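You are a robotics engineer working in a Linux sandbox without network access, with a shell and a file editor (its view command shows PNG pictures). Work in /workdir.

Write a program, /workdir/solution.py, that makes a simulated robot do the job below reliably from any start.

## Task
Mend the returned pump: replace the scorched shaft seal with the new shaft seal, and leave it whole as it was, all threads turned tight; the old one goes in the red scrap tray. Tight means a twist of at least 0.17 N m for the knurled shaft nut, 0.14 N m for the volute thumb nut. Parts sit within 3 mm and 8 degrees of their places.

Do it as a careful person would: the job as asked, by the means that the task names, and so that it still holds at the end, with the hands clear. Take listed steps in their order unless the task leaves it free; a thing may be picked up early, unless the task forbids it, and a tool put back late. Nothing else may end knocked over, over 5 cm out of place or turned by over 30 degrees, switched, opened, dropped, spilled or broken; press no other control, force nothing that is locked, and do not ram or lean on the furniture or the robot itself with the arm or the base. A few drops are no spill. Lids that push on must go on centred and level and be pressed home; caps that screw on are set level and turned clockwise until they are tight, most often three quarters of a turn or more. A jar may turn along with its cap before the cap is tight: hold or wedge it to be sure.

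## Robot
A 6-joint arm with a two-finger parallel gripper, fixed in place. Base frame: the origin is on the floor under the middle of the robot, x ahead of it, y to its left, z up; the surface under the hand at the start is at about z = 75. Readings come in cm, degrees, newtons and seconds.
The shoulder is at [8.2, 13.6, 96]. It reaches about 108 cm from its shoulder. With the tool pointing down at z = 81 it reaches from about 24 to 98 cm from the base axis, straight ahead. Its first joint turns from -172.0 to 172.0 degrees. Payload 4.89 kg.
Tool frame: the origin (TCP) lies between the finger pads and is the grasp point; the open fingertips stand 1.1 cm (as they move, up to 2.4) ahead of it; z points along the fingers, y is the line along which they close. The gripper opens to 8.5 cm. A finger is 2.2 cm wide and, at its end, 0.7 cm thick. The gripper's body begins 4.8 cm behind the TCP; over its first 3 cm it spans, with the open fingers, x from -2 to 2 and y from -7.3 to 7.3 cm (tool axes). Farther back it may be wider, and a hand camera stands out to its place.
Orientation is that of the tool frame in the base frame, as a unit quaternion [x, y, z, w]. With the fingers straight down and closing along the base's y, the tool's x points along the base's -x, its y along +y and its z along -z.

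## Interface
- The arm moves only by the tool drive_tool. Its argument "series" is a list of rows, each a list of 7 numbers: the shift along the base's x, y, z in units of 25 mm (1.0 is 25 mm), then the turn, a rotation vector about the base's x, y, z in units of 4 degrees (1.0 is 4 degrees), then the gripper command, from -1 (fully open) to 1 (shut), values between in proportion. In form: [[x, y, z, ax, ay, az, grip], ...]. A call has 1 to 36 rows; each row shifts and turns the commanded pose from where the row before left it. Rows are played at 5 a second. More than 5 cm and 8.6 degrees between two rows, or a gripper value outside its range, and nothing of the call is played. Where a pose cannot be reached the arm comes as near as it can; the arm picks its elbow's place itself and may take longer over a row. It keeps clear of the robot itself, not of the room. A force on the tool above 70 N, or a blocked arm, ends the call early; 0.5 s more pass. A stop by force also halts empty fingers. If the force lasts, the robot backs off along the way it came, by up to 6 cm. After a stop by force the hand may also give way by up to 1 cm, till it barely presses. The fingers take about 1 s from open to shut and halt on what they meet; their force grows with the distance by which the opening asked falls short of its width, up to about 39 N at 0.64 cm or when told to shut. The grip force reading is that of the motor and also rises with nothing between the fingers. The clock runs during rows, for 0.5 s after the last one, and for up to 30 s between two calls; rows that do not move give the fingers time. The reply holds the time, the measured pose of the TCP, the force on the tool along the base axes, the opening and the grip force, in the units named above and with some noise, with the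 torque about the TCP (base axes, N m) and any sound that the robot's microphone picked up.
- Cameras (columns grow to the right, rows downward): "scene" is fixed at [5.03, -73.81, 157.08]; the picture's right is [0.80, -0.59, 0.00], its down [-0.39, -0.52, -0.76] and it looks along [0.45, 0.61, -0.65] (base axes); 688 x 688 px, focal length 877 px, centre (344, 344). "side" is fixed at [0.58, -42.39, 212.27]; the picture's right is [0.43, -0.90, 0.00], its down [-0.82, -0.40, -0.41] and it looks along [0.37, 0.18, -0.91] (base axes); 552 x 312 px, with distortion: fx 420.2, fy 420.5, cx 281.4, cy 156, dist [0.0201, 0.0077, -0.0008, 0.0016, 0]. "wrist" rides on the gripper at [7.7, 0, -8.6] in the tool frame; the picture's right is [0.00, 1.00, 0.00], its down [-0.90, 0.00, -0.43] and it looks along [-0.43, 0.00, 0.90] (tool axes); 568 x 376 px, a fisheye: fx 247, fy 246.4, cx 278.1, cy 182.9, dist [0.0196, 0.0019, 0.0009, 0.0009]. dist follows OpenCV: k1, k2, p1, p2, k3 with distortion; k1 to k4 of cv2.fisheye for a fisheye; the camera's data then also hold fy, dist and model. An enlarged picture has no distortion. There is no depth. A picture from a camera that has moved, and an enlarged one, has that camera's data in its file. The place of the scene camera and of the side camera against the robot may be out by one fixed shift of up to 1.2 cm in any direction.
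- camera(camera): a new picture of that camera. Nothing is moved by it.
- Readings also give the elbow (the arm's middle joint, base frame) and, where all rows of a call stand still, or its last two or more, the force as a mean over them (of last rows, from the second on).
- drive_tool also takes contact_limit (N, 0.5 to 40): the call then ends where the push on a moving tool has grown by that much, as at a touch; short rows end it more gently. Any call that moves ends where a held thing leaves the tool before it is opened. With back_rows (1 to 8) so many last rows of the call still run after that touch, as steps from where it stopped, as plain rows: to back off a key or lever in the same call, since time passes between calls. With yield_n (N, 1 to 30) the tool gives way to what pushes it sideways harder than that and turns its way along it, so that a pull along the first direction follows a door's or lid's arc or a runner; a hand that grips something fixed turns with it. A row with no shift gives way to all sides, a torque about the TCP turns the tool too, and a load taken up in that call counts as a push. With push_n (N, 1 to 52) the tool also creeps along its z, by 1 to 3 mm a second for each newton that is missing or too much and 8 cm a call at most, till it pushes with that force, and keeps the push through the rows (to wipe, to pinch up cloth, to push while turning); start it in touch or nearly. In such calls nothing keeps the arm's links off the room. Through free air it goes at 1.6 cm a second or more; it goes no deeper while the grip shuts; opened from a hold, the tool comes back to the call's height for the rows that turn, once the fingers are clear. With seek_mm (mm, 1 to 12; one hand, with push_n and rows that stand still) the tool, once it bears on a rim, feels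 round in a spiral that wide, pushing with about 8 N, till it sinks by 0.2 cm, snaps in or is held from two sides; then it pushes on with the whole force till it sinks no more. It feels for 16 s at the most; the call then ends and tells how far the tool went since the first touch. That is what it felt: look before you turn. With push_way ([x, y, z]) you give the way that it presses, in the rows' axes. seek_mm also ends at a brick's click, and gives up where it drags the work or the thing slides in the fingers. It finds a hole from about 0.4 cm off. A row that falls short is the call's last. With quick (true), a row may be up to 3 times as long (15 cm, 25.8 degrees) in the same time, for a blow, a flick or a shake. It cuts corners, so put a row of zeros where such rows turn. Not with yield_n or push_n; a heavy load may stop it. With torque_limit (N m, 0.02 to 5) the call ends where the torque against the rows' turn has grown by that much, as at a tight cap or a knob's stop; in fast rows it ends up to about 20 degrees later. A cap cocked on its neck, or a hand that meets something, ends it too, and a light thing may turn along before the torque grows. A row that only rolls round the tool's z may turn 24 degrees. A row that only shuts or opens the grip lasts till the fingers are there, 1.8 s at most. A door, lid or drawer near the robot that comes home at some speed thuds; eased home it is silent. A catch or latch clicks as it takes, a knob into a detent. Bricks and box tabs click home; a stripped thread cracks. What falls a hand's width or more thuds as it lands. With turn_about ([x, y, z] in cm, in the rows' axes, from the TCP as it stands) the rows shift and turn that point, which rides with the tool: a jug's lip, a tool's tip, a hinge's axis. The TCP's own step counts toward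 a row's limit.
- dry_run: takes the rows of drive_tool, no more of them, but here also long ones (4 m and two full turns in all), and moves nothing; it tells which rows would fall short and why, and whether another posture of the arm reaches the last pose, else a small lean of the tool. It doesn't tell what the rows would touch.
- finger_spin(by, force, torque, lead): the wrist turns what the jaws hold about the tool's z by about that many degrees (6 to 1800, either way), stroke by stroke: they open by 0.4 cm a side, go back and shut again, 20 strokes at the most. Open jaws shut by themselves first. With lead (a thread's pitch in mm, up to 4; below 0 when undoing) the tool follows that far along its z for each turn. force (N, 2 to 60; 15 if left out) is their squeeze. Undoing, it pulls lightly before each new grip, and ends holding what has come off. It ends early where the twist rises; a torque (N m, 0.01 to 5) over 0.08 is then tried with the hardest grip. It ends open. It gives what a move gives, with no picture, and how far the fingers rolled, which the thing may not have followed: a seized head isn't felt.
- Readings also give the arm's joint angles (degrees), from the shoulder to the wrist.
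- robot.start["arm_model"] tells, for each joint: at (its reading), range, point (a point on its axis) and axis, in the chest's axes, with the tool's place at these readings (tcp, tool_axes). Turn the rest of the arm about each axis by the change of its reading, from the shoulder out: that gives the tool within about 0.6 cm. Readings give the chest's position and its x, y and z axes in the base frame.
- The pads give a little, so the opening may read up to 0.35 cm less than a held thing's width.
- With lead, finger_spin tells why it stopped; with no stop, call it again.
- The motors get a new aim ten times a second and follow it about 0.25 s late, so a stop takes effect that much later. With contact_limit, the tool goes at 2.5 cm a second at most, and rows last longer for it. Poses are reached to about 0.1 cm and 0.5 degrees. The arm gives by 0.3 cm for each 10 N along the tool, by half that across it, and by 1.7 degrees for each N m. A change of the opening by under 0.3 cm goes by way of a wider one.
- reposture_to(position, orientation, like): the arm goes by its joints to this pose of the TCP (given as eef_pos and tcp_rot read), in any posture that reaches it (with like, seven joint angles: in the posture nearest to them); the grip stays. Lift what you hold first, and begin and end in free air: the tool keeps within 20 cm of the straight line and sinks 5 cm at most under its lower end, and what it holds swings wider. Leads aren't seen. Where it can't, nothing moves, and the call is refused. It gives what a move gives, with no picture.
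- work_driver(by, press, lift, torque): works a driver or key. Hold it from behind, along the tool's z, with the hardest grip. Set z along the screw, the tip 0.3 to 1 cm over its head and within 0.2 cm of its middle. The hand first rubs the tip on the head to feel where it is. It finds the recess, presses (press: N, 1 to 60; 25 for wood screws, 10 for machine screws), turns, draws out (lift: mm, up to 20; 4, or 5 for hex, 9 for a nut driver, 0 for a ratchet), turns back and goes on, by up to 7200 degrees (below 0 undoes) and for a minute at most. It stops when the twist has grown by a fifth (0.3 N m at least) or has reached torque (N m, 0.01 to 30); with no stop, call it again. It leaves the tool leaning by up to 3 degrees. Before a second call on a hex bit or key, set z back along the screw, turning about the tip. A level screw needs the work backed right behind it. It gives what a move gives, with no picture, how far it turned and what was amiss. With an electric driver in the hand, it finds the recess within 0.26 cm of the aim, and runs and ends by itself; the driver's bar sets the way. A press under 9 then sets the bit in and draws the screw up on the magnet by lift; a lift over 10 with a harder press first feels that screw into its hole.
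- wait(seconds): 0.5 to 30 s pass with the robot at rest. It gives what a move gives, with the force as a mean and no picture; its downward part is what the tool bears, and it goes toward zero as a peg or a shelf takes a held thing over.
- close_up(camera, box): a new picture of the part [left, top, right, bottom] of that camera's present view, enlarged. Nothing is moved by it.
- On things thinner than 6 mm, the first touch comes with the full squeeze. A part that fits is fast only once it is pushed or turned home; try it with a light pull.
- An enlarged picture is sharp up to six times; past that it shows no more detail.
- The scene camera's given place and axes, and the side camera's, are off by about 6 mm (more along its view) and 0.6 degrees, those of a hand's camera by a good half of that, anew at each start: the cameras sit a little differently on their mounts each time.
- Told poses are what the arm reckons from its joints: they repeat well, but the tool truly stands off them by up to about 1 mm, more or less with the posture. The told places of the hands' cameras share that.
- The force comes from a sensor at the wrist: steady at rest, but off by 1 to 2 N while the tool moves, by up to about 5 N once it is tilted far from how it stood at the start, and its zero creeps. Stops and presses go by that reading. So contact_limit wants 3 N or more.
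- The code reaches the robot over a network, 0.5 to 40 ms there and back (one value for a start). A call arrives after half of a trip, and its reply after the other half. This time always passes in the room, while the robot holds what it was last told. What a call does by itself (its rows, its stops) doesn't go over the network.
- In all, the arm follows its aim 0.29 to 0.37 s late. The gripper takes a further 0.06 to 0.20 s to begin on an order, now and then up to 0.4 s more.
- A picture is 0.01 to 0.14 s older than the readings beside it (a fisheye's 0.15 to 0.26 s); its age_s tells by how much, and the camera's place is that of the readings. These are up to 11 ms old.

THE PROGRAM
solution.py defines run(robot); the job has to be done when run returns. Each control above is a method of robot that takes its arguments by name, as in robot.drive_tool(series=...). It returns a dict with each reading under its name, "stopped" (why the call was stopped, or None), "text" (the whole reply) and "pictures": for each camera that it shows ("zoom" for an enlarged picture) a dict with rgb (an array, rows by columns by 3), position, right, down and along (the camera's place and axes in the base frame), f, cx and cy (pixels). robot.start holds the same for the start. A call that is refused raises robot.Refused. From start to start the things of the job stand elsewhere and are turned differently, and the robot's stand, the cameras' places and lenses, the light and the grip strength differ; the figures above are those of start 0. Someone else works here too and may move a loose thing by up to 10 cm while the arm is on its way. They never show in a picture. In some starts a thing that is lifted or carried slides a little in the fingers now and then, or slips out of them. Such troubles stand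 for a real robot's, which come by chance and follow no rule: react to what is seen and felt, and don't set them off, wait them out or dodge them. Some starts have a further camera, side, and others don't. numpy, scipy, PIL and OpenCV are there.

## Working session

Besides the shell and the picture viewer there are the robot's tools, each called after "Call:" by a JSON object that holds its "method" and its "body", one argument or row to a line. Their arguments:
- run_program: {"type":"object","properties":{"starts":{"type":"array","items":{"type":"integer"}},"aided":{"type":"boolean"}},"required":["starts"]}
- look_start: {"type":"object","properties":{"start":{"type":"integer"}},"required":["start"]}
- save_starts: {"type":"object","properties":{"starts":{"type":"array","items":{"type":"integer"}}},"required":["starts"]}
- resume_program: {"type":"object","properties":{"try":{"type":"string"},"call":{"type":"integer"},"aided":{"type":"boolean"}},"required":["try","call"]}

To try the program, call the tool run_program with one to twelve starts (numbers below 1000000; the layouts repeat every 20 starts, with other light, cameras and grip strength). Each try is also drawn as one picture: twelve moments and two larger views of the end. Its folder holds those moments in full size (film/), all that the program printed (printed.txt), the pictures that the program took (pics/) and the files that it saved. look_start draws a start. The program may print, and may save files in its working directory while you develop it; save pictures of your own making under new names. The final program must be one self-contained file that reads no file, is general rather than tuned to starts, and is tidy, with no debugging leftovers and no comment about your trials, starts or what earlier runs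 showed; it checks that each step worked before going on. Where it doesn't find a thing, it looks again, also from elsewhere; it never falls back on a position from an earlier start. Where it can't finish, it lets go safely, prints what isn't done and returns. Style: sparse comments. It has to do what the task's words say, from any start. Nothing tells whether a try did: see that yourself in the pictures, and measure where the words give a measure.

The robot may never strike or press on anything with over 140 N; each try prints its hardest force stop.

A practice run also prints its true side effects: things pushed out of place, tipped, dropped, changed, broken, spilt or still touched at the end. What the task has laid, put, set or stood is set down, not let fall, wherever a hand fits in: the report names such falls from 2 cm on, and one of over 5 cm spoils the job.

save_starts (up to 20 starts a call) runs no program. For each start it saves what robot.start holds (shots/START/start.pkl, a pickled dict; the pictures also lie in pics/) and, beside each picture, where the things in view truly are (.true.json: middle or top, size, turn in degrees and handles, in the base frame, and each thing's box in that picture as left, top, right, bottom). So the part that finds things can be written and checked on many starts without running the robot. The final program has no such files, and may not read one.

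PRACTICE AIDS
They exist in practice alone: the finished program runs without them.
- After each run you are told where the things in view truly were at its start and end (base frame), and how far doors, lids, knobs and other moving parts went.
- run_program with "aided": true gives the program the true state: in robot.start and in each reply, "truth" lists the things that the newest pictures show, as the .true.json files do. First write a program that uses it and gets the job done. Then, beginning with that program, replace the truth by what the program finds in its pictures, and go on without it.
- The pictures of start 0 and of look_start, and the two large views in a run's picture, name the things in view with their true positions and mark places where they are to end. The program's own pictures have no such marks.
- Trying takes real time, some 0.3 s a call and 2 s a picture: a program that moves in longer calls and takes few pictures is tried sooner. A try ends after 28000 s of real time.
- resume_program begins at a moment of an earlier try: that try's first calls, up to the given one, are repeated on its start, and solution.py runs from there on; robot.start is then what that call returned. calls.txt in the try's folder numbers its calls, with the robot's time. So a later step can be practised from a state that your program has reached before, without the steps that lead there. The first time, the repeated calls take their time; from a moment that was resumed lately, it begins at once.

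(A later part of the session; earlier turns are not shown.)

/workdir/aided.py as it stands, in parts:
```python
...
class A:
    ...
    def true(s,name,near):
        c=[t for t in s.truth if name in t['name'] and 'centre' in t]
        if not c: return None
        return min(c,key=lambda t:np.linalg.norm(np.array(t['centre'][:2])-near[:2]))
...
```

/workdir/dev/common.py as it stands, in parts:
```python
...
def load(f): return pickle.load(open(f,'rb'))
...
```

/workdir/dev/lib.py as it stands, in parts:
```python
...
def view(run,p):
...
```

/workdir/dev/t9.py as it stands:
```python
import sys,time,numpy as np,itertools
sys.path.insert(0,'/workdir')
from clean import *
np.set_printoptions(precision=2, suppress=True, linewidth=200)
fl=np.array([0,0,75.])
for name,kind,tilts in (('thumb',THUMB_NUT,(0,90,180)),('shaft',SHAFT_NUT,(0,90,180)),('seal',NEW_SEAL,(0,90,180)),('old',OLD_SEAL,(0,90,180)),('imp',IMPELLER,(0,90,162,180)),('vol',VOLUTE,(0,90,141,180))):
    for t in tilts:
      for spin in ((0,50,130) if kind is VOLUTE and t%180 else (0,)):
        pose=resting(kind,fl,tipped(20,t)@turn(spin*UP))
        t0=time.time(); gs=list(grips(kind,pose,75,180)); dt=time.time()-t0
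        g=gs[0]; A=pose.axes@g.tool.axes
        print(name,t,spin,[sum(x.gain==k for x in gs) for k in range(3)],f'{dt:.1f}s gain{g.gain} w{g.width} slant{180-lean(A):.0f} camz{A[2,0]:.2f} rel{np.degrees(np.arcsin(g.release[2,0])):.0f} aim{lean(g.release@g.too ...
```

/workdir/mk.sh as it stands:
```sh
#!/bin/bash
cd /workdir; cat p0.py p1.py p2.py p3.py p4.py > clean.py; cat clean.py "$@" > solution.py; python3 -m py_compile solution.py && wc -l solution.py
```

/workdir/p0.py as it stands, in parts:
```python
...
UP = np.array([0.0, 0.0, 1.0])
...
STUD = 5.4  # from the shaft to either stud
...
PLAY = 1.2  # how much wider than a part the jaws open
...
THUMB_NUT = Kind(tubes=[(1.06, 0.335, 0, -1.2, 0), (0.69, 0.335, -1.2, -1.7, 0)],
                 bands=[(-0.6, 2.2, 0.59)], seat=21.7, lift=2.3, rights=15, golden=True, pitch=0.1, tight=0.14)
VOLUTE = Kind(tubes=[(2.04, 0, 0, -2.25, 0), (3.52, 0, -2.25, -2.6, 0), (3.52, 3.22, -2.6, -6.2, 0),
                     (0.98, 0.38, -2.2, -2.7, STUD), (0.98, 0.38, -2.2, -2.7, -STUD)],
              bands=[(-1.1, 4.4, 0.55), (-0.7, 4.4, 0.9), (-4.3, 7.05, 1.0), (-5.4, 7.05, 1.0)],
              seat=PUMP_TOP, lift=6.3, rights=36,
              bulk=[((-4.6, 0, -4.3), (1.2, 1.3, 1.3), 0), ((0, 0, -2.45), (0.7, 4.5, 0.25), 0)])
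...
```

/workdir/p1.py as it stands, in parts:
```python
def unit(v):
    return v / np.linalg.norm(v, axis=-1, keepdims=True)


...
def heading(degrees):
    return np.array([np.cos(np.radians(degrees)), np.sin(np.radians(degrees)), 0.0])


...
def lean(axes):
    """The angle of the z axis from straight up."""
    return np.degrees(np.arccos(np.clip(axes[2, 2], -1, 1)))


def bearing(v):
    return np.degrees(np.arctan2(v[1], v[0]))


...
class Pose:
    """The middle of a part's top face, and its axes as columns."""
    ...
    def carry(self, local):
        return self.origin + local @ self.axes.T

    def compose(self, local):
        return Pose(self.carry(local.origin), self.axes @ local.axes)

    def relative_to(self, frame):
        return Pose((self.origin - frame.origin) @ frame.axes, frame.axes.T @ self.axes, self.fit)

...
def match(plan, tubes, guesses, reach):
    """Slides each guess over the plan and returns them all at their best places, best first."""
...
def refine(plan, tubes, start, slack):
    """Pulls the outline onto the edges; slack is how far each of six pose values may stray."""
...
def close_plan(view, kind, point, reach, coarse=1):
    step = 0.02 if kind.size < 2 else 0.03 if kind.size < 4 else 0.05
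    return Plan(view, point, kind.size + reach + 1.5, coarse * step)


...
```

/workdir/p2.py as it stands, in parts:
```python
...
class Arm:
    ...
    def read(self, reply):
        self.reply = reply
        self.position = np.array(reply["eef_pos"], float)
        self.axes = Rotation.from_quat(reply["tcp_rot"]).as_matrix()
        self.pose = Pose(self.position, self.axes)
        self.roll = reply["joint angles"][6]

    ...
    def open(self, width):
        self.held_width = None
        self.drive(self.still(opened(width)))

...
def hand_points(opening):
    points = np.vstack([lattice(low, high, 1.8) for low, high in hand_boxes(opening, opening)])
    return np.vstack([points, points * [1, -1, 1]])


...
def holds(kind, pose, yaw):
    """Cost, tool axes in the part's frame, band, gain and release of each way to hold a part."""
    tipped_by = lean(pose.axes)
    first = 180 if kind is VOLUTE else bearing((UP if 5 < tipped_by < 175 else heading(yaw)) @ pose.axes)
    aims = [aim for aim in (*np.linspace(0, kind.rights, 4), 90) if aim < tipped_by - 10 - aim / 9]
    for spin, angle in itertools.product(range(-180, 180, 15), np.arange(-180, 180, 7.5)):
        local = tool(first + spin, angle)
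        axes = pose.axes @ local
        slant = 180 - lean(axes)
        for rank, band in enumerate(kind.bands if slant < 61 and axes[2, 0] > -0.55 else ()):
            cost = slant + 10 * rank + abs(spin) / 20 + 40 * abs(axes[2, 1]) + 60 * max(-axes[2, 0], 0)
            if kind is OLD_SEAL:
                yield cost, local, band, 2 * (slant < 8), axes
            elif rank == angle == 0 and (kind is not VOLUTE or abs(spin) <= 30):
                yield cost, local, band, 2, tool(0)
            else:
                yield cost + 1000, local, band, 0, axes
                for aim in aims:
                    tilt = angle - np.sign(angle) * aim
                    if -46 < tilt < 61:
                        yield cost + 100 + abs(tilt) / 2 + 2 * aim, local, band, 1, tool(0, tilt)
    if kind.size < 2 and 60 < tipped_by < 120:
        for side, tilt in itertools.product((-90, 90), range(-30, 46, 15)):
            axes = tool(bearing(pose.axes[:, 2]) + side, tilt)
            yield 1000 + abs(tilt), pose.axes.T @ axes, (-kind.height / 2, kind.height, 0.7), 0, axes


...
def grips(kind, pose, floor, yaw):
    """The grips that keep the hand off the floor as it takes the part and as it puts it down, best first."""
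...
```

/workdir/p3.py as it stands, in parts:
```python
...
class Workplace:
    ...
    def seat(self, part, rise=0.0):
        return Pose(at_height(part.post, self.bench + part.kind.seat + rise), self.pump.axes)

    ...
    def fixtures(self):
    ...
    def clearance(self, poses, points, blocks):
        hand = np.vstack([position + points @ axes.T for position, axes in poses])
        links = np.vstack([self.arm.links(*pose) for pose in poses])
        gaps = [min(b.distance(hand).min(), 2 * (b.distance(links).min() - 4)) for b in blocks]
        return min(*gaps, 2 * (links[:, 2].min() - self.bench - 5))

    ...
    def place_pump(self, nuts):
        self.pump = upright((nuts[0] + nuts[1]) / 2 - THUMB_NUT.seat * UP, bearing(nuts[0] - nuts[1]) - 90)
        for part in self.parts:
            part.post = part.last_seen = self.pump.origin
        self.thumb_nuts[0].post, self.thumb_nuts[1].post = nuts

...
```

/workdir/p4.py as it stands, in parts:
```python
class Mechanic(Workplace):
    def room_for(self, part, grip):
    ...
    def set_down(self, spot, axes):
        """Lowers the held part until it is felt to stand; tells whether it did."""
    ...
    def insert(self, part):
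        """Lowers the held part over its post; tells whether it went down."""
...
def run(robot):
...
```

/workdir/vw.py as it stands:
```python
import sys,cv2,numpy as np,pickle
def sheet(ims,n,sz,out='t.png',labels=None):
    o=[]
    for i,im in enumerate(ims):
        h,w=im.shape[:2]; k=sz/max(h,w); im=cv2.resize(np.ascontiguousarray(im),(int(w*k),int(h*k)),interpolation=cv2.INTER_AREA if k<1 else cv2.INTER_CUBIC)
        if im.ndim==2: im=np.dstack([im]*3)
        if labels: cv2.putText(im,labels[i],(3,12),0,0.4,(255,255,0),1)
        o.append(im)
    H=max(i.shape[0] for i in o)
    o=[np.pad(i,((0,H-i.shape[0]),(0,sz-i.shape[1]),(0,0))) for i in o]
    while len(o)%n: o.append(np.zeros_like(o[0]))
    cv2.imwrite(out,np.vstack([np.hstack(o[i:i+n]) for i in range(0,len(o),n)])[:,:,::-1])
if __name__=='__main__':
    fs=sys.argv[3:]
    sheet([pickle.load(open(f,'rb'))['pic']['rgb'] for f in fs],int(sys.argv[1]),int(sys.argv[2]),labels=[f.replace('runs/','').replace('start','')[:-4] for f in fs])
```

```bash
cd /workdir && python3 - <<'E'
def sub(f,a,b):
    s=open(f).read(); assert s.count(a)==1,(f,a); open(f,'w').write(s.replace(a,b))
sub('p2.py','cost = slant + 10 * rank','cost = slant ** 2 / 60 + 10 * rank')
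sub('p2.py','cost + 100 + abs(tilt) / 2 + 2 * aim','cost + 100 + tilt ** 2 / 45 + 2 * aim')
E
./mk.sh dev/tail.py; python3 dev/t9.py | grep gain1 | cut -c1-120; cat > dev/ed.py <<'E'
def sub(f,a,b,n=1):
    s=open(f).read(); assert s.count(a)>=1,(f,a); assert n==0 or s.count(a)==n,(f,a,s.count(a)); open(f,'w').write(s.replace(a,b))
def cut(f,a,b,new):
    s=open(f).read(); i=s.index(a); j=s.index(b,i) if b else len(s); open(f,'w').write(s[:i]+new+s[j:])
E
```

```text
1448 solution.py
thumb 90 0 [86, 40, 0] 0.1s gain1 w2.2 slant52 camz0.79 rel-38 aim0 [-1.52  0.    0.88]
thumb 180 0 [312, 24, 0] 0.1s gain1 w2.2 slant60 camz0.87 rel-30 aim90 [ 1.36  0.49 -2.3 ]
shaft 90 0 [86, 50, 0] 0.1s gain1 w2.4 slant52 camz0.79 rel-38 aim0 [-1.4   0.    0.97]
shaft 180 0 [312, 48, 0] 0.1s gain1 w2.4 slant52 camz0.79 rel-38 aim90 [ 1.14  0.41 -2.47]
seal 90 0 [86, 60, 0] 0.1s gain1 w2.6 slant52 camz0.79 rel-38 aim0 [-1.31  0.    0.8 ]
seal 180 0 [312, 96, 0] 0.1s gain1 w2.6 slant52 camz0.79 rel-38 aim90 [ 1.27  0.46 -2.5 ]
imp 90 0 [126, 126, 0] 0.1s gain1 w5.6 slant38 camz0.61 rel-28 aim25 [-0.85  0.   -0.95]
imp 162 0 [301, 124, 0] 0.1s gain1 w5.6 slant49 camz0.76 rel-38 aim75 [-0.9   0.   -1.97]
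imp 180 0 [312, 120, 0] 0.1s gain1 w5.6 slant60 camz0.87 rel-45 aim75 [ 0.72  0.26 -2.22]
vol 90 0 [107, 182, 0] 0.2s gain1 w4.4 slant60 camz0.87 rel-30 aim0 [-0.8   0.    0.29]
vol 90 50 [109, 228, 0] 0.3s gain1 w4.4 slant53 camz0.79 rel-38 aim0 [-0.69  0.69  0.17]
vol 90 130 [209, 256, 0] 0.2s gain1 w4.4 slant53 camz0.79 rel-38 aim0 [0.69 0.69 0.17]
vol 141 0 [234, 60, 0] 0.2s gain1 w4.4 slant51 camz0.78 rel0 aim90 [-1.25  0.   -0.7 ]
vol 141 50 [272, 70, 0] 0.2s gain1 w4.4 slant59 camz0.85 rel7 aim90 [-0.62  1.08 -0.54]
vol 141 130 [344, 140, 0] 0.2s gain1 w7.05 slant29 camz0.48 rel-22 aim90 [ 0.36  0.36 -4.51]
vol 180 0 [333, 85, 0] 0.2s gain1 w7.05 slant52 camz0.79 rel-38 aim90 [-0.44  0.   -4.64]
```

Call:
{"method": "run_program", "body": {
  "starts": [3,26,7,8],
  "aided": true
}}

```text
start 3: the program ran to its end; ended at 1667 s after 990 calls; force stops 0; side effects: none; picture: runs/020_start3/film.png
truly, at the start (base frame, cm): new shaft seal middle [26.6, -43.2, 75.9], turned -17.0 degrees; pump volute middle [19.7, -52.2, 94.1], turned -135.0 degrees; volute thumb nut middle [24.3, -49.2, 95.8], turned -135.0 degrees; volute thumb nut middle [16.7, -56.9, 95.8], turned -135.0 degrees; red scrap tray top [11.3, -73.5, 75.4], turned -135.0 degrees
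truly, at the end (base frame, cm): new shaft seal middle [20.5, -53.1, 91.9], turned -20.0 degrees; pump volute middle [19.7, -52.3, 94.1], turned -135.0 degrees; volute thumb nut middle [24.3, -49.2, 95.8], turned -31.0 degrees; volute thumb nut middle [16.7, -56.9, 95.8], turned -125.0 degrees; scorched shaft seal middle [11.3, -73.7, 76.3], turned -136.0 degrees; red scrap tray top [11.3, -73.5, 75.4], turned -135.0 degrees; red scrap tray middle [11.3, -73.5, 76.7], turned -135.0 degrees; leaflet middle [52.1, -59.3, 88.3], turned -133.0 degrees
Done: the pump has its new seal and all three nuts are tight.

start 26: the program ran to its end; ended at 1596 s after 939 calls; force stops 0; side effects: none; picture: runs/020_start26/film.png
truly, at the start (base frame, cm): new shaft seal middle [33.6, -40.0, 75.9], turned -139.0 degrees; pump volute middle [19.7, -52.2, 94.1], turned -135.0 degrees; volute thumb nut middle [24.3, -49.2, 95.8], turned -135.0 degrees; volute thumb nut middle [16.7, -56.9, 95.8], turned -135.0 degrees; red scrap tray top [11.3, -73.5, 75.4], turned -135.0 degrees
truly, at the end (base frame, cm): new shaft seal middle [20.5, -53.1, 91.9], turned -141.0 degrees; pump volute middle [19.7, -52.3, 94.1], turned -135.0 degrees; volute thumb nut middle [24.3, -49.2, 95.8], turned 108.0 degrees; volute thumb nut middle [16.7, -56.9, 95.8], turned -115.0 degrees; scorched shaft seal middle [11.3, -73.6, 76.3], turned -136.0 degrees; red scrap tray top [11.3, -73.5, 75.4], turned -135.0 degrees; red scrap tray middle [11.3, -73.5, 76.7], turned -135.0 degrees; leaflet middle [46.3, -51.9, 88.3], turned -130.0 degrees
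Done: the pump has its new seal and all three nuts are tight.

start 7: the program ran to its end; ended at 434 s after 244 calls; force stops 0; side effects: none; picture: runs/020_start7/film.png
truly, at the start (base frame, cm): new shaft seal middle [38.5, -51.1, 75.9], turned -54.0 degrees; pump volute middle [23.2, -62.8, 94.1], turned -135.0 degrees; knurled shaft nut middle [24.0, -63.6, 95.4], turned -135.0 degrees; volute thumb nut middle [27.8, -59.8, 95.8], turned -135.0 degrees; volute thumb nut middle [20.2, -67.5, 95.8], turned -135.0 degrees; red scrap tray top [14.8, -84.1, 75.4], turned -135.0 degrees
truly, at the end (base frame, cm): new shaft seal middle [38.5, -51.1, 75.9], turned -54.0 degrees; open impeller middle [33.3, -74.1, 77.2], turned 14.0 degrees; pump volute middle [40.1, -37.4, 78.1], turned -135.0 degrees; knurled shaft nut middle [31.0, -48.1, 75.8], turned -107.0 degrees; volute thumb nut middle [50.9, -31.1, 75.8], turned -113.0 degrees; volute thumb nut middle [56.6, -36.8, 75.8], turned -104.0 degrees; scorched shaft seal middle [24.0, -63.6, 91.9], turned -134.0 degrees; red scrap tray top [14.8, -84.1, 75.4], turned -135.0 degrees; leaflet middle [49.6, -72.0, 88.3], turned -136.0 degrees
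Stopped: the impeller lies where the hand can't get at it. Not done: take off the impeller; put the scorched seal in the scrap tray; fit the new seal; fit the impeller; fit the shaft nut; tighten the shaft nut; fit the volute; fit the left thumb nut; fit the right thumb nut; tighten the thumb nuts.

start 8: the program ran to its end; ended at 1186 s after 727 calls; force stops 0; side effects: none; picture: runs/020_start8/film.png
truly, at the start (base frame, cm): new shaft seal middle [17.3, -42.4, 75.9], turned -141.0 degrees; pump volute middle [23.2, -55.8, 94.1], turned -135.0 degrees; knurled shaft nut middle [24.0, -56.6, 95.4], turned -135.0 degrees; volute thumb nut middle [27.8, -52.8, 95.8], turned -135.0 degrees; volute thumb nut middle [20.2, -60.4, 95.8], turned -135.0 degrees; red scrap tray top [14.8, -77.1, 75.4], turned -135.0 degrees; leaflet middle [48.8, -63.8, 88.3], turned -138.0 degrees
truly, at the end (base frame, cm): new shaft seal middle [24.0, -56.5, 91.9], turned -143.0 degrees; pump volute middle [23.2, -55.7, 94.1], turned -136.0 degrees; volute thumb nut middle [27.8, -52.8, 95.8], turned -151.0 degrees; volute thumb nut middle [20.2, -60.4, 95.8], turned -132.0 degrees; scorched shaft seal middle [14.7, -77.1, 76.3], turned -135.0 degrees; red scrap tray top [14.8, -77.1, 75.4], turned -135.0 degrees; red scrap tray middle [14.8, -77.1, 76.7], turned -135.0 degrees; leaflet middle [48.8, -63.8, 88.3], turned -138.0 degrees
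Done: the pump has its new seal and all three nuts are tight.
```

```bash
cd /workdir; cp p?.py bak/; cat > rec.sh <<'E'
#!/bin/bash
# recovery-focused log
grep "!!\|choose_grip\|stayed\|locate\|RAISED\|tighten \[\|END\|set_down.*False\|insert.*False\|try_to.*False" $1/log.txt | sed 's/  */ /g' | cut -c1-${2:-190}
E
chmod +x rec.sh; for s in 3 26; do echo == $s; ./rec.sh runs/020_start$s | grep -v "locate\|stayed.*True"; done; echo; tail -22 runs/020_start7/log.txt | sed 's/  */ /g' | cut -c1-220
```

```text
== 3
 !! 81 139.1 [47.36, -20.54, 93.28] ['heard: thud', 'stopped in row 25: the held thing left the tool; the commanded pose is now the measured one']
 set_down [[ 47.37 -20.57 75.01] R(135,0)] RAISED Dropped 
 try_to_remove [left thumb nut] RAISED Dropped 
 [156 c92 p23] choose_grip [left thumb nut []] -> G(gain2 w2.2 ang0 o[-0. -0. 1.2] relR(0,0)) 
 !! 104 172.9 [47.51, -20.65, 81.46] ['stopped in row 8: the held thing left the tool; the commanded pose is now the measured one']
 set_down [[ 47.37 -20.57 75.01] R(135,0)] RAISED Dropped 
 try_to_remove [left thumb nut] RAISED Dropped 
 [191 c115 p29] choose_grip [left thumb nut []] -> G(gain2 w2.2 ang0 o[-0. -0. 1.2] relR(0,0)) 
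 [539 c308 p58] choose_grip [new seal []] -> G(gain0 w2.6 ang8 o[0.23 0.06 0.93] relR(-165,7)) 
 [571 c323 p62] choose_grip [new seal []] -> G(gain2 w2.6 ang0 o[-0. -0. 0.84] relR(0,0)) 
 [619 c351 p67] choose_grip [impeller []] -> G(gain2 w1.9 ang0 o[-0. -0. 1.85] relR(0,0)) 
 [654 c376 p72] choose_grip [shaft nut []] -> G(gain2 w2.4 ang0 o[-0. -0. 1.2] relR(0,0)) 
 !! 385 669.2 [20.85, -51.89, 102.1] ['heard: thud', 'stopped in row 17: the held thing left the tool; the commanded pose is now the measured one']
 insert [shaft nut] RAISED Dropped 
 try_to_fit [shaft nut] RAISED Dropped 
 [684 c396 p78] choose_grip [shaft nut []] -> G(gain1 w2.4 ang15 o[-0.45 0.1 1.14] relR(0,-15)) 
 [693 c399 p79] stayed [shaft nut] -> False 
 [693 c399 p79] choose_grip [shaft nut []] -> G(gain2 w2.4 ang0 o[-0. -0. 1.2] relR(0,0)) 
 [825 c471 p83] tighten [shaft nut] -> False Tz 4 0 3 3 4 3 5 4 3 2 4 5
 [853 c490 p83] tighten [shaft nut] -> False Tz 3 3 5 3 4 6 3 2 3 4
 [900 c524 p83] tighten [shaft nut] -> False Tz 6 15 21 22 17 11 8 9 23 25 27 23 14 7 0 14 24 27 25 22 13 13 11 23 31
 [924 c541 p83] tighten [shaft nut] -> True Tz 26 27 21 9 -1 19 31 30
[927 c544 p84] try_to_tighten [shaft nut] -> True 
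 [931 c546 p85] choose_grip [volute []] -> G(gain2 w4.4 ang0 o[-0. -0. 0.5] relR(0,0)) 
 [973 c571 p90] choose_grip [left thumb nut []] -> G(gain2 w2.2 ang0 o[-0. -0. 1.2] relR(0,0)) 
 !! 580 995.2 [47.38, -20.56, 101.89] ['heard: thud', 'stopped in row 12: the held thing left the tool; the commanded pose is now the measured one']
 insert [left thumb nut] RAISED Dropped 
 try_to_fit [left thumb nut] RAISED Dropped 
 [1012 c591 p96] choose_grip [left thumb nut []] -> G(gain1 w2.2 ang120 o[ 0.37 1.4 -2.3 ] relR(0,-30)) 
 [1052 c607 p99] choose_grip [left thumb nut []] -> G(gain1 w2.2 ang38 o[-1.52 0. 0.88] relR(0,-38)) 
 [1088 c622 p102] choose_grip [left thumb nut []] -> G(gain2 w2.2 ang0 o[-0. -0. 1.2] relR(0,0)) 
 [1198 c675 p107] choose_grip [right thumb nut []] -> G(gain2 w2.2 ang0 o[-0. -0. 1.2] relR(0,0)) 
 [1325 c746 p111] tighten [left thumb nut] -> False Tz 4 1 2 3 1 5 2 4 1 4
 [1356 c768 p111] tighten [right thumb nut] -> False Tz 5 5 5 4 4 5 4 4 5 5 4
 [1387 c790 p111] tighten [left thumb nut] -> False Tz 3 2 0 2 2 1 2 4 1 -1
 [1418 c810 p111] tighten [right thumb nut] -> False Tz 5 6 3 3 4 7 2 5 6 5 6
 [1472 c847 p111] tighten [left thumb nut] -> False Tz 8 14 14 16 19 25 26 27 15 23 14 9 13 15 19 23 18 19 20 17 11 5 19 17 25 26 17
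 [1527 c889 p111] tighten [right thumb nut] -> True Tz 26 20 21 14 8 18 22 20 35 18 16 19 17 2 1 16 23 18 15 18 15 5 23 26 25 22 21 17 17
 [1575 c923 p111] tighten [left thumb nut] -> False Tz 11 30 27 24 19 8 -4 11 20 18 18 7 16 22 29 23 29 22 21 5 6 16 29 30 27
 [1595 c936 p111] tighten [right thumb nut] -> True Tz 14 23 29 31
 [1611 c948 p111] tighten [left thumb nut] -> True Tz 12 39 31
 [1656 c982 p111] tighten [right thumb nut] -> True Tz 5 32 20 22 16 6 23 30 26 23 27 13 13 3 9 23 25 26 23 19 4 18 31 30
[1664 c988 p113] try_to_tighten [left thumb nut right thumb nut] -> True 
END pump volute 0 [91.0, 97.2]
END knurled shaft nut 0 [94.6, 96.3]
END volute thumb nut 0 [95.0, 96.7]
END volute thumb nut 0 [95.0, 96.7]
== 26
 [460 c265 p47] choose_grip [new seal []] -> G(gain2 w2.6 ang0 o[-0. -0. 0.84] relR(0,0)) 
 [502 c292 p52] choose_grip [impeller []] -> G(gain2 w1.9 ang0 o[-0. -0. 1.85] relR(0,0)) 
 [536 c318 p57] choose_grip [shaft nut []] -> G(gain2 w2.4 ang0 o[-0. -0. 1.2] relR(0,0)) 
[635 c371 p61] try_to_fit [shaft nut] -> False 
[808 c459 p65] try_to_fit [shaft nut] -> False 
 [999 c566 p69] tighten [shaft nut] -> False Tz 2 2 1 3 3 4 4 4 3 2 0 3 1 2
 [1027 c585 p69] tighten [shaft nut] -> False Tz 1 4 2 0 1 2 3 3 2 4
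 [1071 c619 p69] tighten [shaft nut] -> False Tz 6 17 20 29 27 18 28 16 8 6 -3 30 21 18 10 1 13 28 32 27 21 23 20 6 -2
 [1088 c631 p69] tighten [shaft nut] -> True Tz 36 30
[1091 c634 p70] try_to_tighten [shaft nut] -> True 
 [1094 c636 p71] choose_grip [volute []] -> G(gain2 w4.4 ang0 o[-0. -0. 0.5] relR(0,0)) 
 [1133 c660 p76] choose_grip [left thumb nut []] -> G(gain2 w2.2 ang0 o[-0. -0. 1.2] relR(0,0)) 
 !! 672 1153.3 [45.59, -22.85, 102.16] ['heard: thud', 'stopped in row 13: the held thing left the tool; the commanded pose is now the measured one']
 insert [left thumb nut] RAISED Dropped 
 try_to_fit [left thumb nut] RAISED Dropped 
 [1170 c683 p82] choose_grip [left thumb nut []] -> G(gain1 w2.2 ang120 o[ 0.37 1.4 -2.3 ] relR(0,-30)) 
 !! 695 1196.2 [47.1, -21.99, 81.02] ['stopped in row 22: the held thing left the tool; the commanded pose is now the measured one']
 set_down [[ 47.37 -20.57 75.07] R(-105,-30)] RAISED Dropped 
 fetch [left thumb nut] RAISED Dropped 
 try_to_fit [left thumb nut] RAISED Dropped 
 [1215 c706 p88] choose_grip [left thumb nut []] -> G(gain2 w2.2 ang0 o[-0. -0. 1.2] relR(0,0)) 
 [1328 c764 p93] choose_grip [right thumb nut []] -> G(gain2 w2.2 ang0 o[-0. -0. 1.2] relR(0,0)) 
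 [1461 c840 p97] tighten [left thumb nut] -> False Tz 0 4 5 4 3 3 3 3 4 5
 [1487 c859 p97] tighten [right thumb nut] -> False Tz 2 1 2 4 4 2 3 4 5 3
 [1518 c883 p97] tighten [left thumb nut] -> False Tz 0 1 2 0 1 3 1 3 1 3 4
 [1547 c902 p97] tighten [right thumb nut] -> False Tz 2 2 4 2 4 2 2 2 4 5
 [1567 c916 p97] tighten [left thumb nut] -> True Tz 5 9 22 30 27
 [1587 c931 p97] tighten [right thumb nut] -> True Tz 11 13 14 14 27 26
[1593 c937 p99] try_to_tighten [left thumb nut right thumb nut] -> True 
END pump volute 0 [91.0, 97.2]
END knurled shaft nut 0 [94.6, 96.3]
END volute thumb nut 0 [95.0, 96.7]
END volute thumb nut 0 [95.0, 96.7]

 [383 c212 p33] examine [shaft nut [ 31.05 -48.07 75.8 ] 1.5] -> P([ 31.03 -48.03 76.67] z=[0. 0. 1.] yaw=0.0 fit=0.78) 
 [383 c212 p33] set_down [[ 31.09 -48.08 74.97] R(135,0)] -> True 
[383 c212 p33] try_to_remove [shaft nut] -> True 
 [392 c217 p34] on_post [impeller] -> P([ 24.04 -63.6 94.66] z=[0. 0. 1.] yaw=-45.0 fit=0.68) 
 [402 c225 p35] look_in_hand [] -> None P([-0.01 0. 1.84] z=[-0. -0. -1.] yaw=-179.8 fit=0.55) TRUE d=[ 0.07 0.01 -0.03] tilt=0
 [402 c225 p35] close_on [impeller P([ 24.02 -63.64 94.57] z=[0. 0. 1.] yaw=-45.0 fit=0.00) 1.9] -> True 
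 [405 c226 p35] take_off [impeller P([ 24.04 -63.6 94.66] z=[0. 0. 1.] yaw=-45.0 fit=0.68)] -> None 
 [405 c226 p35] free_spot [None []] -> [[ 48.06 -50.9 74.97] R(135,0)] 
 !! 227 407.1 [34.53, -58.07, 102.76] ['stopped in row 9: the held thing left the tool; the commanded pose is now the measured one']
 set_down [[ 48.06 -50.9 74.97] R(135,0)] RAISED Dropped 
 try_to_remove [impeller] RAISED Dropped 
 [425 c239 p37] on_post [impeller] -> None 
 [428 c242 p39] examine [impeller [ 32.73 -72.47 76.05] 1.9765] -> P([ 33.75 -74.82 76.04] z=[ 0.48 -0.53 -0.7 ] yaw=163.6 fit=0.63) 
 [428 c242 p39] locate [impeller] -> None 
 choose_grip [impeller []] RAISED Stuck the impeller lies where the hand can't get at it
 pick [impeller] RAISED Stuck the impeller lies where the hand can't get at it
 fetch [impeller] RAISED Stuck the impeller lies where the hand can't get at it
 try_to_remove [impeller] RAISED Stuck the impeller lies where the hand can't get at it
END pump volute 0 [75.0, 81.2]
END knurled shaft nut 0 [75.0, 76.7]
END volute thumb nut 0 [75.0, 76.7]
END volute thumb nut 0 [75.0, 76.7]
```

View /workdir/runs/020_start7/film/../film.png

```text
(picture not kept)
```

```bash
cd /workdir && ls -l --time-style=full-iso runs/020_start*/log.txt runs/020_start*/pics/000_wrist.png | awk '{print $7,$9}'; grep "survey\|measure_pump" runs/020_start7/log.txt | sed 's/  */ /g'; sed -n '/c318 p57/,/p69\] tighten/p' runs/020_start26/log.txt | sed 's/  */ /g; s/z=\[ *-\?0\. *-\?0\. *1\. *\]//' | cut -c1-170 | head -50
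cat >> dev/lib.py <<'E'
import pickle,types
def parse_pose(s):
    m=re.search(r'P\(\[(.*?)\] z=\[(.*?)\] yaw=(\S+)',s); o,z=(np.array([float(x) for x in g.split()]) for g in m.groups()[:2]); z=unit(z)
    h=heading(float(m[3])); x=unit(h-UP*(h@z)/z[2]) if abs(z[2])>0.05 else unit(np.cross(np.cross(UP,z),z))
    return Pose(o,np.column_stack([x,np.cross(z,x),z]))
def mechanic(run,upto=None):
    st=pickle.load(open(f'/workdir/shots/{int(run.split("start")[1])%20}/start.pkl','rb'))
    m=Mechanic(types.SimpleNamespace(start=st))
    for l in open(f'/workdir/runs/{run}/log.txt'):
        c=re.search(r' c(\d+) p',l)
        if upto and c and int(c[1])>upto: break
        if '] measure_pump' in l and 'True' in l: m.pump=parse_pose(l)
        if '] survey' in l:
            ps=re.findall(r'P\(.*?\)',l); m.tray=parse_pose(ps[0]); m.leaflet=parse_pose(ps[1]) if len(ps)>1 else None
        for p in m.parts:
            if f'] examine [{p.name}' in l and '-> P' in l: p.pose=parse_pose(l.split('->')[1])
            if f'] close_on [{p.name}' in l and 'True' in l: p.pose=None
    return m
E
cat > dev/t10.py <<'E'
from lib import *
m=mechanic('020_start7'); p=m.impeller
print(m.leaflet.relative_to(m.pump), p.pose.relative_to(m.pump))
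rows=[]
for g in grips(p.kind,p.pose,m.bench,m.yaw):
    pl=p.pose.compose(g.tool)
    rows.append((m.room_for(p,g),g.gain,g.width,180-lean(pl.axes),bearing(pl.axes[:,0])-m.yaw,[round(m.clearance([(pl.origin,pl.axes)],hand_points(g.width+PLAY),[b]),1) for b in m.fixtures()]))
print(len(rows))
for r in sorted(rows,key=lambda r:-r[0])[:8]: print(r)
E
cd dev && python3 t10.py
```

```text
16:23:52.639423719 runs/020_start26/log.txt
00:00:00.000000000 runs/020_start26/pics/000_wrist.png
16:27:08.736436957 runs/020_start3/log.txt
00:00:00.000000000 runs/020_start3/pics/000_wrist.png
15:52:12.062913764 runs/020_start7/log.txt
00:00:00.000000000 runs/020_start7/pics/000_wrist.png
16:13:28.049432340 runs/020_start8/log.txt
00:00:00.000000000 runs/020_start8/pics/000_wrist.png
 [34 c24 p13] measure_pump [] -> True [ 0.08 0.01 0.41 -0.1 -0.08 0.39] P([ 24.02 -63.64 74.97] z=[0. 0. 1.] yaw=-45.0 fit=0.00)
[40 c29 p15] survey [] -> None P([ 14.72 -84.04 74.97] z=[0. 0. 1.] yaw=45.0 fit=0.00) P([ 43.02 -65.02 74.97] z=[0. 0. 1.] yaw=-46.2 fit=0.00)
 [536 c318 p57] examine [shaft nut [ 26.21 -36.12 75.92]] -> P([ 26.23 -36.15 76.77]  yaw=0.0 fit=0.69) 
 [536 c318 p57] locate [shaft nut] -> None 
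 [536 c318 p57] choose_grip [shaft nut []] -> G(gain2 w2.4 ang0 o[-0. -0. 1.2] relR(0,0)) 
 [540 c321 p58] examine [shaft nut [ 26.23 -36.15 75.92]] -> P([ 26.19 -36.1 76.77]  yaw=0.0 fit=0.80) 
 [540 c321 p58] stayed [shaft nut] -> True 
 [547 c327 p59] look_in_hand [] -> None P([ 0.04 -0. 1.2 ] z=[ 0.01 -0. -1. ] yaw=134.9 fit=0.79) TRUE d=[-0.01 0.08 0.02] tilt=0
 [547 c327 p59] close_on [shaft nut P([ 26.19 -36.1 76.77]  yaw=0.0 fit=0.80) 2.4] -> True 
 [547 c327 p59] pick [shaft nut] -> G(gain2 w2.4 ang0 o[-0. -0. 1.2] relR(0,0)) 
 [547 c327 p59] fetch [shaft nut] -> None 
 [554 c331 p60] look_in_hand [] -> None P([ 0.04 -0. 1.2 ] z=[ 0.01 -0. -1. ] yaw=134.9 fit=0.75) TRUE d=[-0.05 -0. 0.07] tilt=1
 [561 c336 p60] insert [shaft nut] -> True rise 0.78
 [628 c366 p60] run_down [shaft nut] -> None 
 [635 c371 p61] on_post [shaft nut] -> P([ 20.32 -52.9 96.83]  yaw=-45.1 fit=0.72) 
[635 c371 p61] try_to_fit [shaft nut] -> False 
 [637 c374 p62] on_post [shaft nut] -> P([ 20.35 -52.92 96.81]  yaw=-45.1 fit=0.71) 
 [709 c411 p62] unscrew [shaft nut 0.43915769139836414] -> None 
 [710 c413 p63] look_in_hand [] -> None P([0.13 0.02 1.2 ] z=[ 0. 0.01 -1. ] yaw=-103.6 fit=0.81) TRUE d=[-0.13 -0.04 0.25] tilt=0
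 [710 c413 p63] close_on [shaft nut P([ 20.48 -53.08 97.7 ]  yaw=0.0 fit=0.00) 2.4] -> True 
 [711 c414 p63] take_off [shaft nut P([ 20.35 -52.92 96.81]  yaw=-45.1 fit=0.71)] -> None 
 [718 c418 p64] look_in_hand [] -> None P([0.13 0.01 1.2 ] z=[ 0. 0.01 -1. ] yaw=-103.6 fit=0.67) TRUE d=[-0.12 0.02 0.25] tilt=0
 [727 c423 p64] insert [shaft nut] -> True rise 0.89
 [800 c454 p64] run_down [shaft nut] -> None 
 [808 c459 p65] on_post [shaft nut] -> P([ 20.34 -52.89 96.85]  yaw=-45.1 fit=0.72) 
[808 c459 p65] try_to_fit [shaft nut] -> False 
 [810 c462 p66] on_post [shaft nut] -> P([ 20.36 -52.92 96.78]  yaw=-45.1 fit=0.71) 
 [881 c499 p66] unscrew [shaft nut 0.4080258294259096] -> None 
 [882 c501 p67] look_in_hand [] -> None P([0.1 0.01 1.2 ] z=[ 0. 0. -1.] yaw=-103.9 fit=0.79) TRUE d=[-0.13 -0.03 0.15] tilt=0
 [882 c501 p67] close_on [shaft nut P([ 20.48 -53.03 97.7 ]  yaw=0.0 fit=0.00) 2.4] -> True 
 [884 c502 p67] take_off [shaft nut P([ 20.36 -52.92 96.78]  yaw=-45.1 fit=0.71)] -> None 
 [890 c506 p68] look_in_hand [] -> None P([0.1 0. 1.2] z=[ 0. 0. -1.] yaw=-103.9 fit=0.73) TRUE d=[-0.13 0.01 0.13] tilt=0
 [896 c511 p68] insert [shaft nut] -> True rise 0.85
 [968 c542 p68] run_down [shaft nut] -> None 
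 [975 c547 p69] on_post [shaft nut] -> P([ 20.35 -52.92 96.82]  yaw=-45.1 fit=0.71) 
[975 c547 p69] try_to_fit [shaft nut] -> True 
 [999 c566 p69] tighten [shaft nut] -> False Tz 2 2 1 3 3 4 4 4 3 2 0 3 1 2
Pose(origin=array([14.41, 12.46,  0.  ]), axes=array([[ 1.  ,  0.02,  0.  ],
       [-0.02,  1.  ,  0.  ],
       [ 0.  ,  0.  ,  1.  ]]), fit=0.0, support=0.0) Pose(origin=array([14.79, -1.03,  1.07]), axes=array([[-0.66, -0.23,  0.71],
       [-0.36,  0.93, -0.04],
       [-0.66, -0.28, -0.7 ]]), fit=0.0, support=0.0)
284
(np.float64(-0.37910168019016544), 1, 5.6, np.float64(21.295522270730686), np.float64(-206.2573572514483), [np.float64(0.2), np.float64(1.4), np.float64(8.4), np.float64(-0.4), np.float64(-0.3)])
(np.float64(-0.37910168019016544), 0, 5.6, np.float64(21.295522270730686), np.float64(-206.2573572514483), [np.float64(0.2), np.float64(1.4), np.float64(8.4), np.float64(-0.4), np.float64(-0.3)])
(np.float64(-0.6625832687874659), 1, 5.6, np.float64(12.792676674662431), np.float64(-194.77332608473978), [np.float64(0.4), np.float64(1.2), np.float64(6.9), np.float64(-0.0), np.float64(-0.7)])
(np.float64(-0.6625832687874659), 0, 5.6, np.float64(12.792676674662431), np.float64(-194.77332608473978), [np.float64(0.4), np.float64(1.2), np.float64(6.9), np.float64(-0.0), np.float64(-0.7)])
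(np.float64(-0.772464042644208), 1, 5.6, np.float64(8.109453791804441), np.float64(-182.8341110163065), [np.float64(-0.5), np.float64(0.3), np.float64(6.2), np.float64(0.0), np.float64(-0.8)])
(np.float64(-0.772464042644208), 0, 5.6, np.float64(8.109453791804441), np.float64(-182.8341110163065), [np.float64(-0.5), np.float64(0.3), np.float64(6.2), np.float64(0.0), np.float64(-0.8)])
(np.float64(-0.845584536913231), 1, 5.6, np.float64(21.212103196024913), np.float64(-203.5742654964264), [np.float64(3.3), np.float64(3.7), np.float64(10.9), np.float64(1.1), np.float64(-0.8)])
(np.float64(-0.845584536913231), 1, 5.6, np.float64(21.212103196024913), np.float64(-203.5742654964264), [np.float64(3.3), np.float64(3.7), np.float64(10.9), np.float64(1.1), np.float64(-0.8)])
```

```bash
cd /workdir && python3 - <<'E'
import glob,json
seen=0
for f in sorted(glob.glob('shots/*/pics/*.true.json')):
    d=json.load(open(f)); d=d if isinstance(d,list) else d.get('things',d)
    for t in d:
        if 'leaf' in t['name'] and seen<4: print(f,t); seen+=1
E
cd dev; python3 - <<'E'
from lib import *
for r,t in (('020_start3',(52.1,-59.3)),('020_start26',(46.3,-51.9)),('020_start8',(48.8,-63.8)),('020_start7',(49.6,-72.0))):
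    m=mechanic(r); print(r, (np.r_[t,88.3]-m.leaflet.origin)@m.leaflet.axes)
ims=[view('020_start7',p).rgb for p in (38,39)]
sheet(ims,2,700,'/workdir/t.png')
E
```

```text
shots/8/pics/000_scene.true.json {'name': 'leaflet', 'centre': [48.8, -63.8, 88.3], 'size': [42.0, 19.3, 26.5], 'yaw': -138.0, 'tilt': 0, 'foot_top_z': [75.0, 101.5], 'box': [392, 159, 671, 491]}
shots/8/pics/000_side.true.json {'name': 'leaflet', 'centre': [48.8, -63.8, 88.3], 'size': [42.0, 19.3, 26.5], 'yaw': -138.0, 'tilt': 0, 'foot_top_z': [75.0, 101.5], 'box': [234, 22, 343, 135]}
shots/8/pics/000_wrist.true.json {'name': 'leaflet', 'centre': [48.8, -63.8, 88.3], 'size': [42.0, 19.3, 26.5], 'yaw': -138.0, 'tilt': 0, 'foot_top_z': [75.0, 101.5], 'box': [61, 88, 296, 333]}
020_start3 [ 9.03  0.06 13.29]
020_start26 [ 9.27  0.17 13.23]
020_start8 [ 9.21 -0.12 13.33]
020_start7 [ 9.59 -0.08 13.33]
```

View /workdir/t.png

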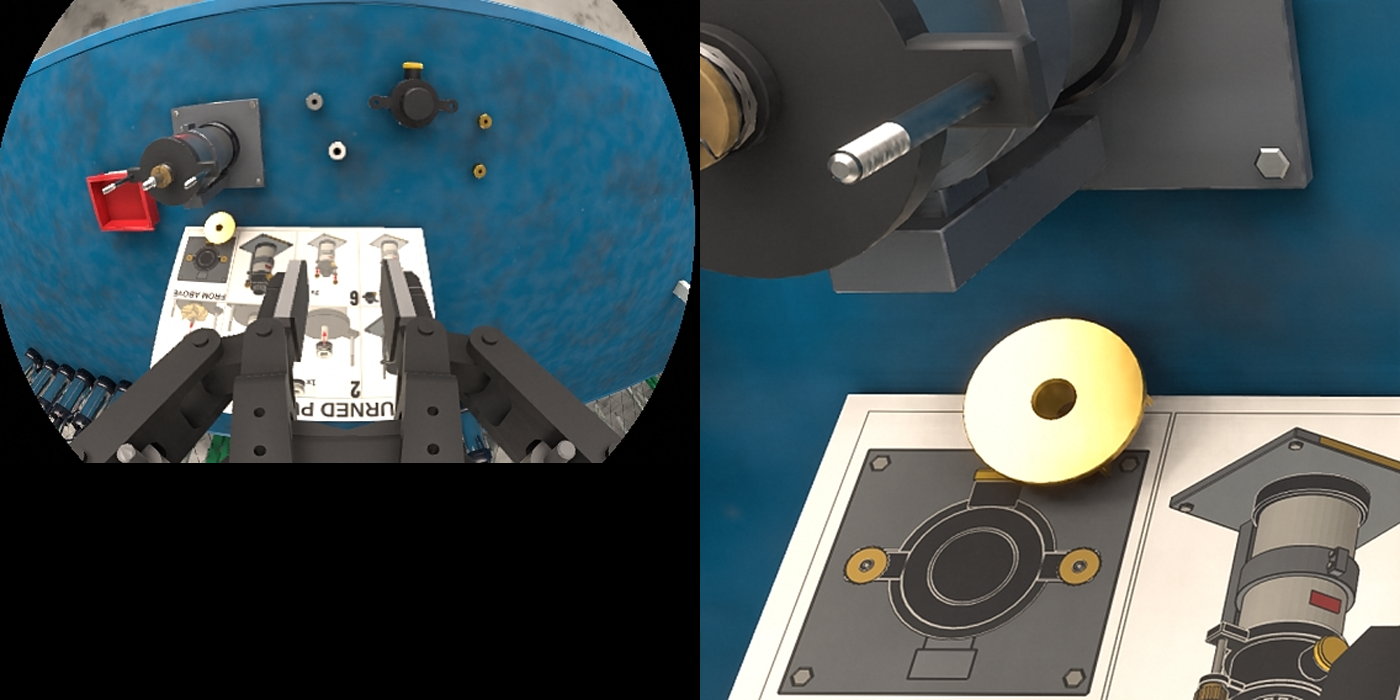

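```bash
cd /workdir/dev && cat > t11.py <<'E'
from lib import *
for run in ('020_start3','020_start26','020_start8','020_start7'):
    m=mechanic(run,40)
    nuts=[m.pump.carry(np.array([0,s*STUD,THUMB_NUT.seat])) for s in (1,-1)]; m.place_pump(nuts)
    print(run,m.bench)
    for l in open(f'/workdir/runs/{run}/log.txt'):
        g=re.search(r' p(\d+)\] on_post \[(.*?)\] -> P',l)
        if not g: continue
        part=[p for p in m.parts if p.name==g[2]][0]; kind=part.kind
        v=view(run,int(g[1])); plan=close_plan(v,kind,m.seat(part).origin,0.8)
        out=[]
        for reach,sl,step in ((0.14,0.1,0.4),(0.05,0.02,0.12),(0.05,0.005,0.12)):
            guesses=[m.seat(part,r) for r in np.arange(-0.12 if step<0.2 else 0,kind.lift-0.5,step)]
            pose=max([refine(plan,kind.tubes,p,[sl,sl,0.3,0,0,1.0*(kind is VOLUTE)]) for p in match(plan,kind.tubes,guesses,reach)[:2]],key=lambda p:p.fit)
            d=(pose.origin-m.seat(part).origin)@m.pump.axes
            out.append(f'{d[0]:5.2f} {d[1]:5.2f} z{d[2]:5.2f} f{pose.fit:.2f}')
        print(f'  {g[2]:16}',' | '.join(out))
E
python3 t11.py
```

```text
020_start3 75.01
  left thumb nut   -0.05  0.02 z 0.06 f0.73 | -0.03  0.02 z 0.01 f0.73 | -0.03  0.02 z 0.02 f0.72
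  right thumb nut  -0.01  0.01 z 1.96 f0.08 |  0.04  0.00 z 1.30 f0.04 |  0.04  0.01 z 1.29 f0.05
  volute            0.26  0.07 z 5.31 f0.05 |  0.61 -0.02 z 3.78 f0.09 |  0.61 -0.02 z 3.78 f0.09
  shaft nut         0.09 -0.00 z 0.82 f0.16 |  0.04  0.01 z 0.91 f0.14 |  0.03  0.00 z 0.92 f0.16
  impeller          0.24 -0.08 z 2.93 f0.08 |  0.01 -0.01 z 2.95 f0.09 | -0.02 -0.02 z 3.00 f0.10
  scorched seal    -0.07 -0.09 z 2.19 f0.15 |  0.15 -0.07 z 1.41 f0.14 |  0.03 -0.09 z 1.69 f0.14
  new seal          0.33  0.02 z 4.50 f0.10 |  0.11  0.00 z 4.81 f0.10 |  0.06 -0.00 z 4.91 f0.10
  impeller          0.50  0.06 z 2.77 f0.28 |  0.05  0.01 z 3.30 f0.21 |  0.04  0.01 z 3.31 f0.21
  shaft nut        -0.18 -0.13 z 0.90 f0.03 |  0.03 -0.01 z 1.43 f0.02 |  0.04 -0.01 z 1.41 f0.03
  shaft nut         0.15  0.13 z-0.20 f0.28 |  0.16 -0.07 z-0.12 f0.24 |  0.05  0.01 z 0.18 f0.22
  volute           -0.08 -0.09 z 5.10 f0.50 | -0.07 -0.09 z 5.09 f0.50 | -0.07 -0.09 z 5.10 f0.50
  left thumb nut    0.40 -0.03 z 1.25 f0.06 |  0.07 -0.03 z 1.79 f0.04 |  0.06 -0.00 z 1.80 f0.06
  right thumb nut   0.11  0.06 z 1.68 f0.07 |  0.05  0.01 z 1.48 f0.05 |  0.06  0.00 z 1.48 f0.04
  left thumb nut    0.09 -0.03 z-0.20 f0.27 |  0.05 -0.03 z-0.13 f0.26 |  0.03 -0.03 z-0.10 f0.27
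  right thumb nut   0.04  0.00 z 0.11 f0.77 |  0.05  0.00 z 0.11 f0.78 |  0.01  0.00 z 0.18 f0.77
020_start26 75.07
  left thumb nut   -0.08  0.01 z 0.09 f0.68 | -0.05  0.01 z 0.04 f0.68 | -0.04  0.01 z 0.02 f0.65
  right thumb nut   0.23 -0.13 z 1.28 f0.10 | -0.03  0.06 z 1.72 f0.06 | -0.08  0.05 z 1.79 f0.06
  volute            0.44  0.07 z 4.53 f0.09 |  0.44  0.06 z 5.30 f0.09 |  0.44  0.06 z 5.31 f0.09
  shaft nut         0.15  0.09 z 0.60 f0.13 |  0.18  0.09 z 0.54 f0.15 |  0.05  0.11 z 0.78 f0.12
  impeller          0.08 -0.00 z 3.36 f0.09 |  0.09  0.00 z 3.23 f0.08 | -0.00  0.04 z 2.96 f0.08
  scorched seal    -0.04 -0.12 z 2.16 f0.16 |  0.02 -0.08 z 0.53 f0.11 |  0.06 -0.03 z 2.01 f0.11
  new seal          0.15  0.06 z 4.64 f0.10 | -0.04 -0.01 z 4.94 f0.09 | -0.04 -0.02 z 4.94 f0.09
  impeller          0.33  0.05 z 3.07 f0.31 |  0.15  0.03 z 3.12 f0.24 |  0.03  0.03 z 3.20 f0.22
  shaft nut         0.15 -0.00 z 1.40 f0.11 |  0.05  0.01 z 1.59 f0.11 |  0.04  0.01 z 1.59 f0.10
  shaft nut        -0.00 -0.11 z 0.05 f0.30 | -0.01 -0.08 z-0.03 f0.26 | -0.02 -0.08 z-0.02 f0.26
  shaft nut         0.11  0.08 z 1.25 f0.28 | -0.17  0.26 z 0.47 f0.27 | -0.15  0.23 z 0.54 f0.23
  shaft nut         0.58 -0.01 z 0.05 f0.27 |  0.16  0.02 z 0.94 f0.24 |  0.03  0.03 z 1.17 f0.23
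  shaft nut        -0.07  0.19 z 0.50 f0.30 | -0.06  0.16 z 0.57 f0.28 | -0.05  0.13 z 0.62 f0.26
  shaft nut        -0.11 -0.13 z 0.05 f0.29 |  0.14 -0.08 z-0.40 f0.31 |  0.02 -0.08 z-0.18 f0.27
  volute            0.07  0.00 z 5.01 f0.50 |  0.07  0.00 z 5.01 f0.50 |  0.07  0.01 z 5.01 f0.50
  left thumb nut    0.31  0.03 z 1.40 f0.06 | -0.00 -0.05 z 1.70 f0.06 |  0.00 -0.05 z 1.69 f0.07
  right thumb nut   0.17  0.08 z 1.53 f0.06 |  0.01  0.04 z 1.82 f0.07 |  0.01  0.04 z 1.82 f0.07
  left thumb nut    0.12  0.06 z-0.58 f0.30 |  0.36  0.04 z-0.50 f0.23 |  0.04  0.07 z-0.08 f0.19
  right thumb nut  -0.04  0.06 z 0.00 f0.77 | -0.03  0.06 z-0.02 f0.77 | -0.03  0.06 z-0.02 f0.77
020_start8 74.97
  left thumb nut   -0.02 -0.00 z 0.03 f0.66 |  0.00 -0.00 z-0.02 f0.67 |  0.00  0.00 z-0.01 f0.66
  right thumb nut  -0.00 -0.01 z 0.02 f0.73 |  0.03 -0.01 z-0.03 f0.72 |  0.05 -0.01 z-0.07 f0.74
  volute            0.05 -0.00 z-0.01 f0.38 |  0.05 -0.00 z-0.01 f0.38 |  0.07  0.00 z-0.04 f0.39
  shaft nut         0.02 -0.01 z-0.01 f0.68 |  0.02 -0.01 z-0.01 f0.68 |  0.02 -0.01 z-0.00 f0.68
  impeller         -0.06  0.00 z 0.12 f0.69 | -0.06  0.00 z 0.12 f0.70 | -0.06  0.00 z 0.12 f0.69
  scorched seal    -0.00  0.02 z-0.06 f0.42 | -0.01  0.02 z-0.06 f0.43 | -0.02  0.02 z-0.02 f0.43
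  new seal         -0.03  0.04 z 0.03 f0.42 | -0.03  0.04 z 0.02 f0.42 | -0.04  0.04 z 0.03 f0.42
  impeller         -0.03 -0.00 z 0.12 f0.69 | -0.03 -0.00 z 0.13 f0.69 | -0.02 -0.00 z 0.12 f0.69
  shaft nut         0.01 -0.00 z 0.13 f0.63 |  0.02 -0.00 z 0.12 f0.62 | -0.03 -0.00 z 0.20 f0.65
  shaft nut        -0.01  0.00 z 0.00 f0.70 | -0.00  0.00 z-0.01 f0.69 | -0.01  0.00 z-0.00 f0.70
  volute            0.00  0.01 z 0.04 f0.38 |  0.00  0.01 z 0.03 f0.38 | -0.00  0.01 z 0.04 f0.39
  left thumb nut   -0.04  0.01 z 0.12 f0.70 | -0.04  0.01 z 0.11 f0.69 | -0.04  0.01 z 0.12 f0.70
  right thumb nut  -0.01 -0.00 z 0.15 f0.74 | -0.00  0.00 z 0.13 f0.74 | -0.00  0.00 z 0.13 f0.74
  left thumb nut   -0.04  0.01 z 0.07 f0.70 | -0.01  0.01 z 0.02 f0.69 | -0.01  0.01 z 0.02 f0.69
  right thumb nut   0.00 -0.01 z 0.03 f0.71 | -0.01 -0.01 z 0.04 f0.71 | -0.04 -0.01 z 0.11 f0.71
020_start7 74.97
  left thumb nut   -0.03  0.03 z 0.04 f0.72 | -0.02  0.03 z 0.02 f0.72 | -0.03  0.03 z 0.02 f0.72
  right thumb nut  -0.04  0.03 z 0.08 f0.74 | -0.04  0.03 z 0.06 f0.75 | -0.03  0.03 z 0.06 f0.75
  volute           -0.00 -0.00 z 0.03 f0.40 |  0.00  0.00 z 0.02 f0.40 | -0.01 -0.01 z 0.03 f0.40
  shaft nut        -0.02  0.03 z 0.05 f0.74 | -0.01  0.03 z 0.04 f0.73 | -0.03  0.03 z 0.07 f0.75
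  impeller         -0.01  0.04 z 0.08 f0.68 | -0.01  0.04 z 0.08 f0.68 | -0.01  0.04 z 0.06 f0.68
```

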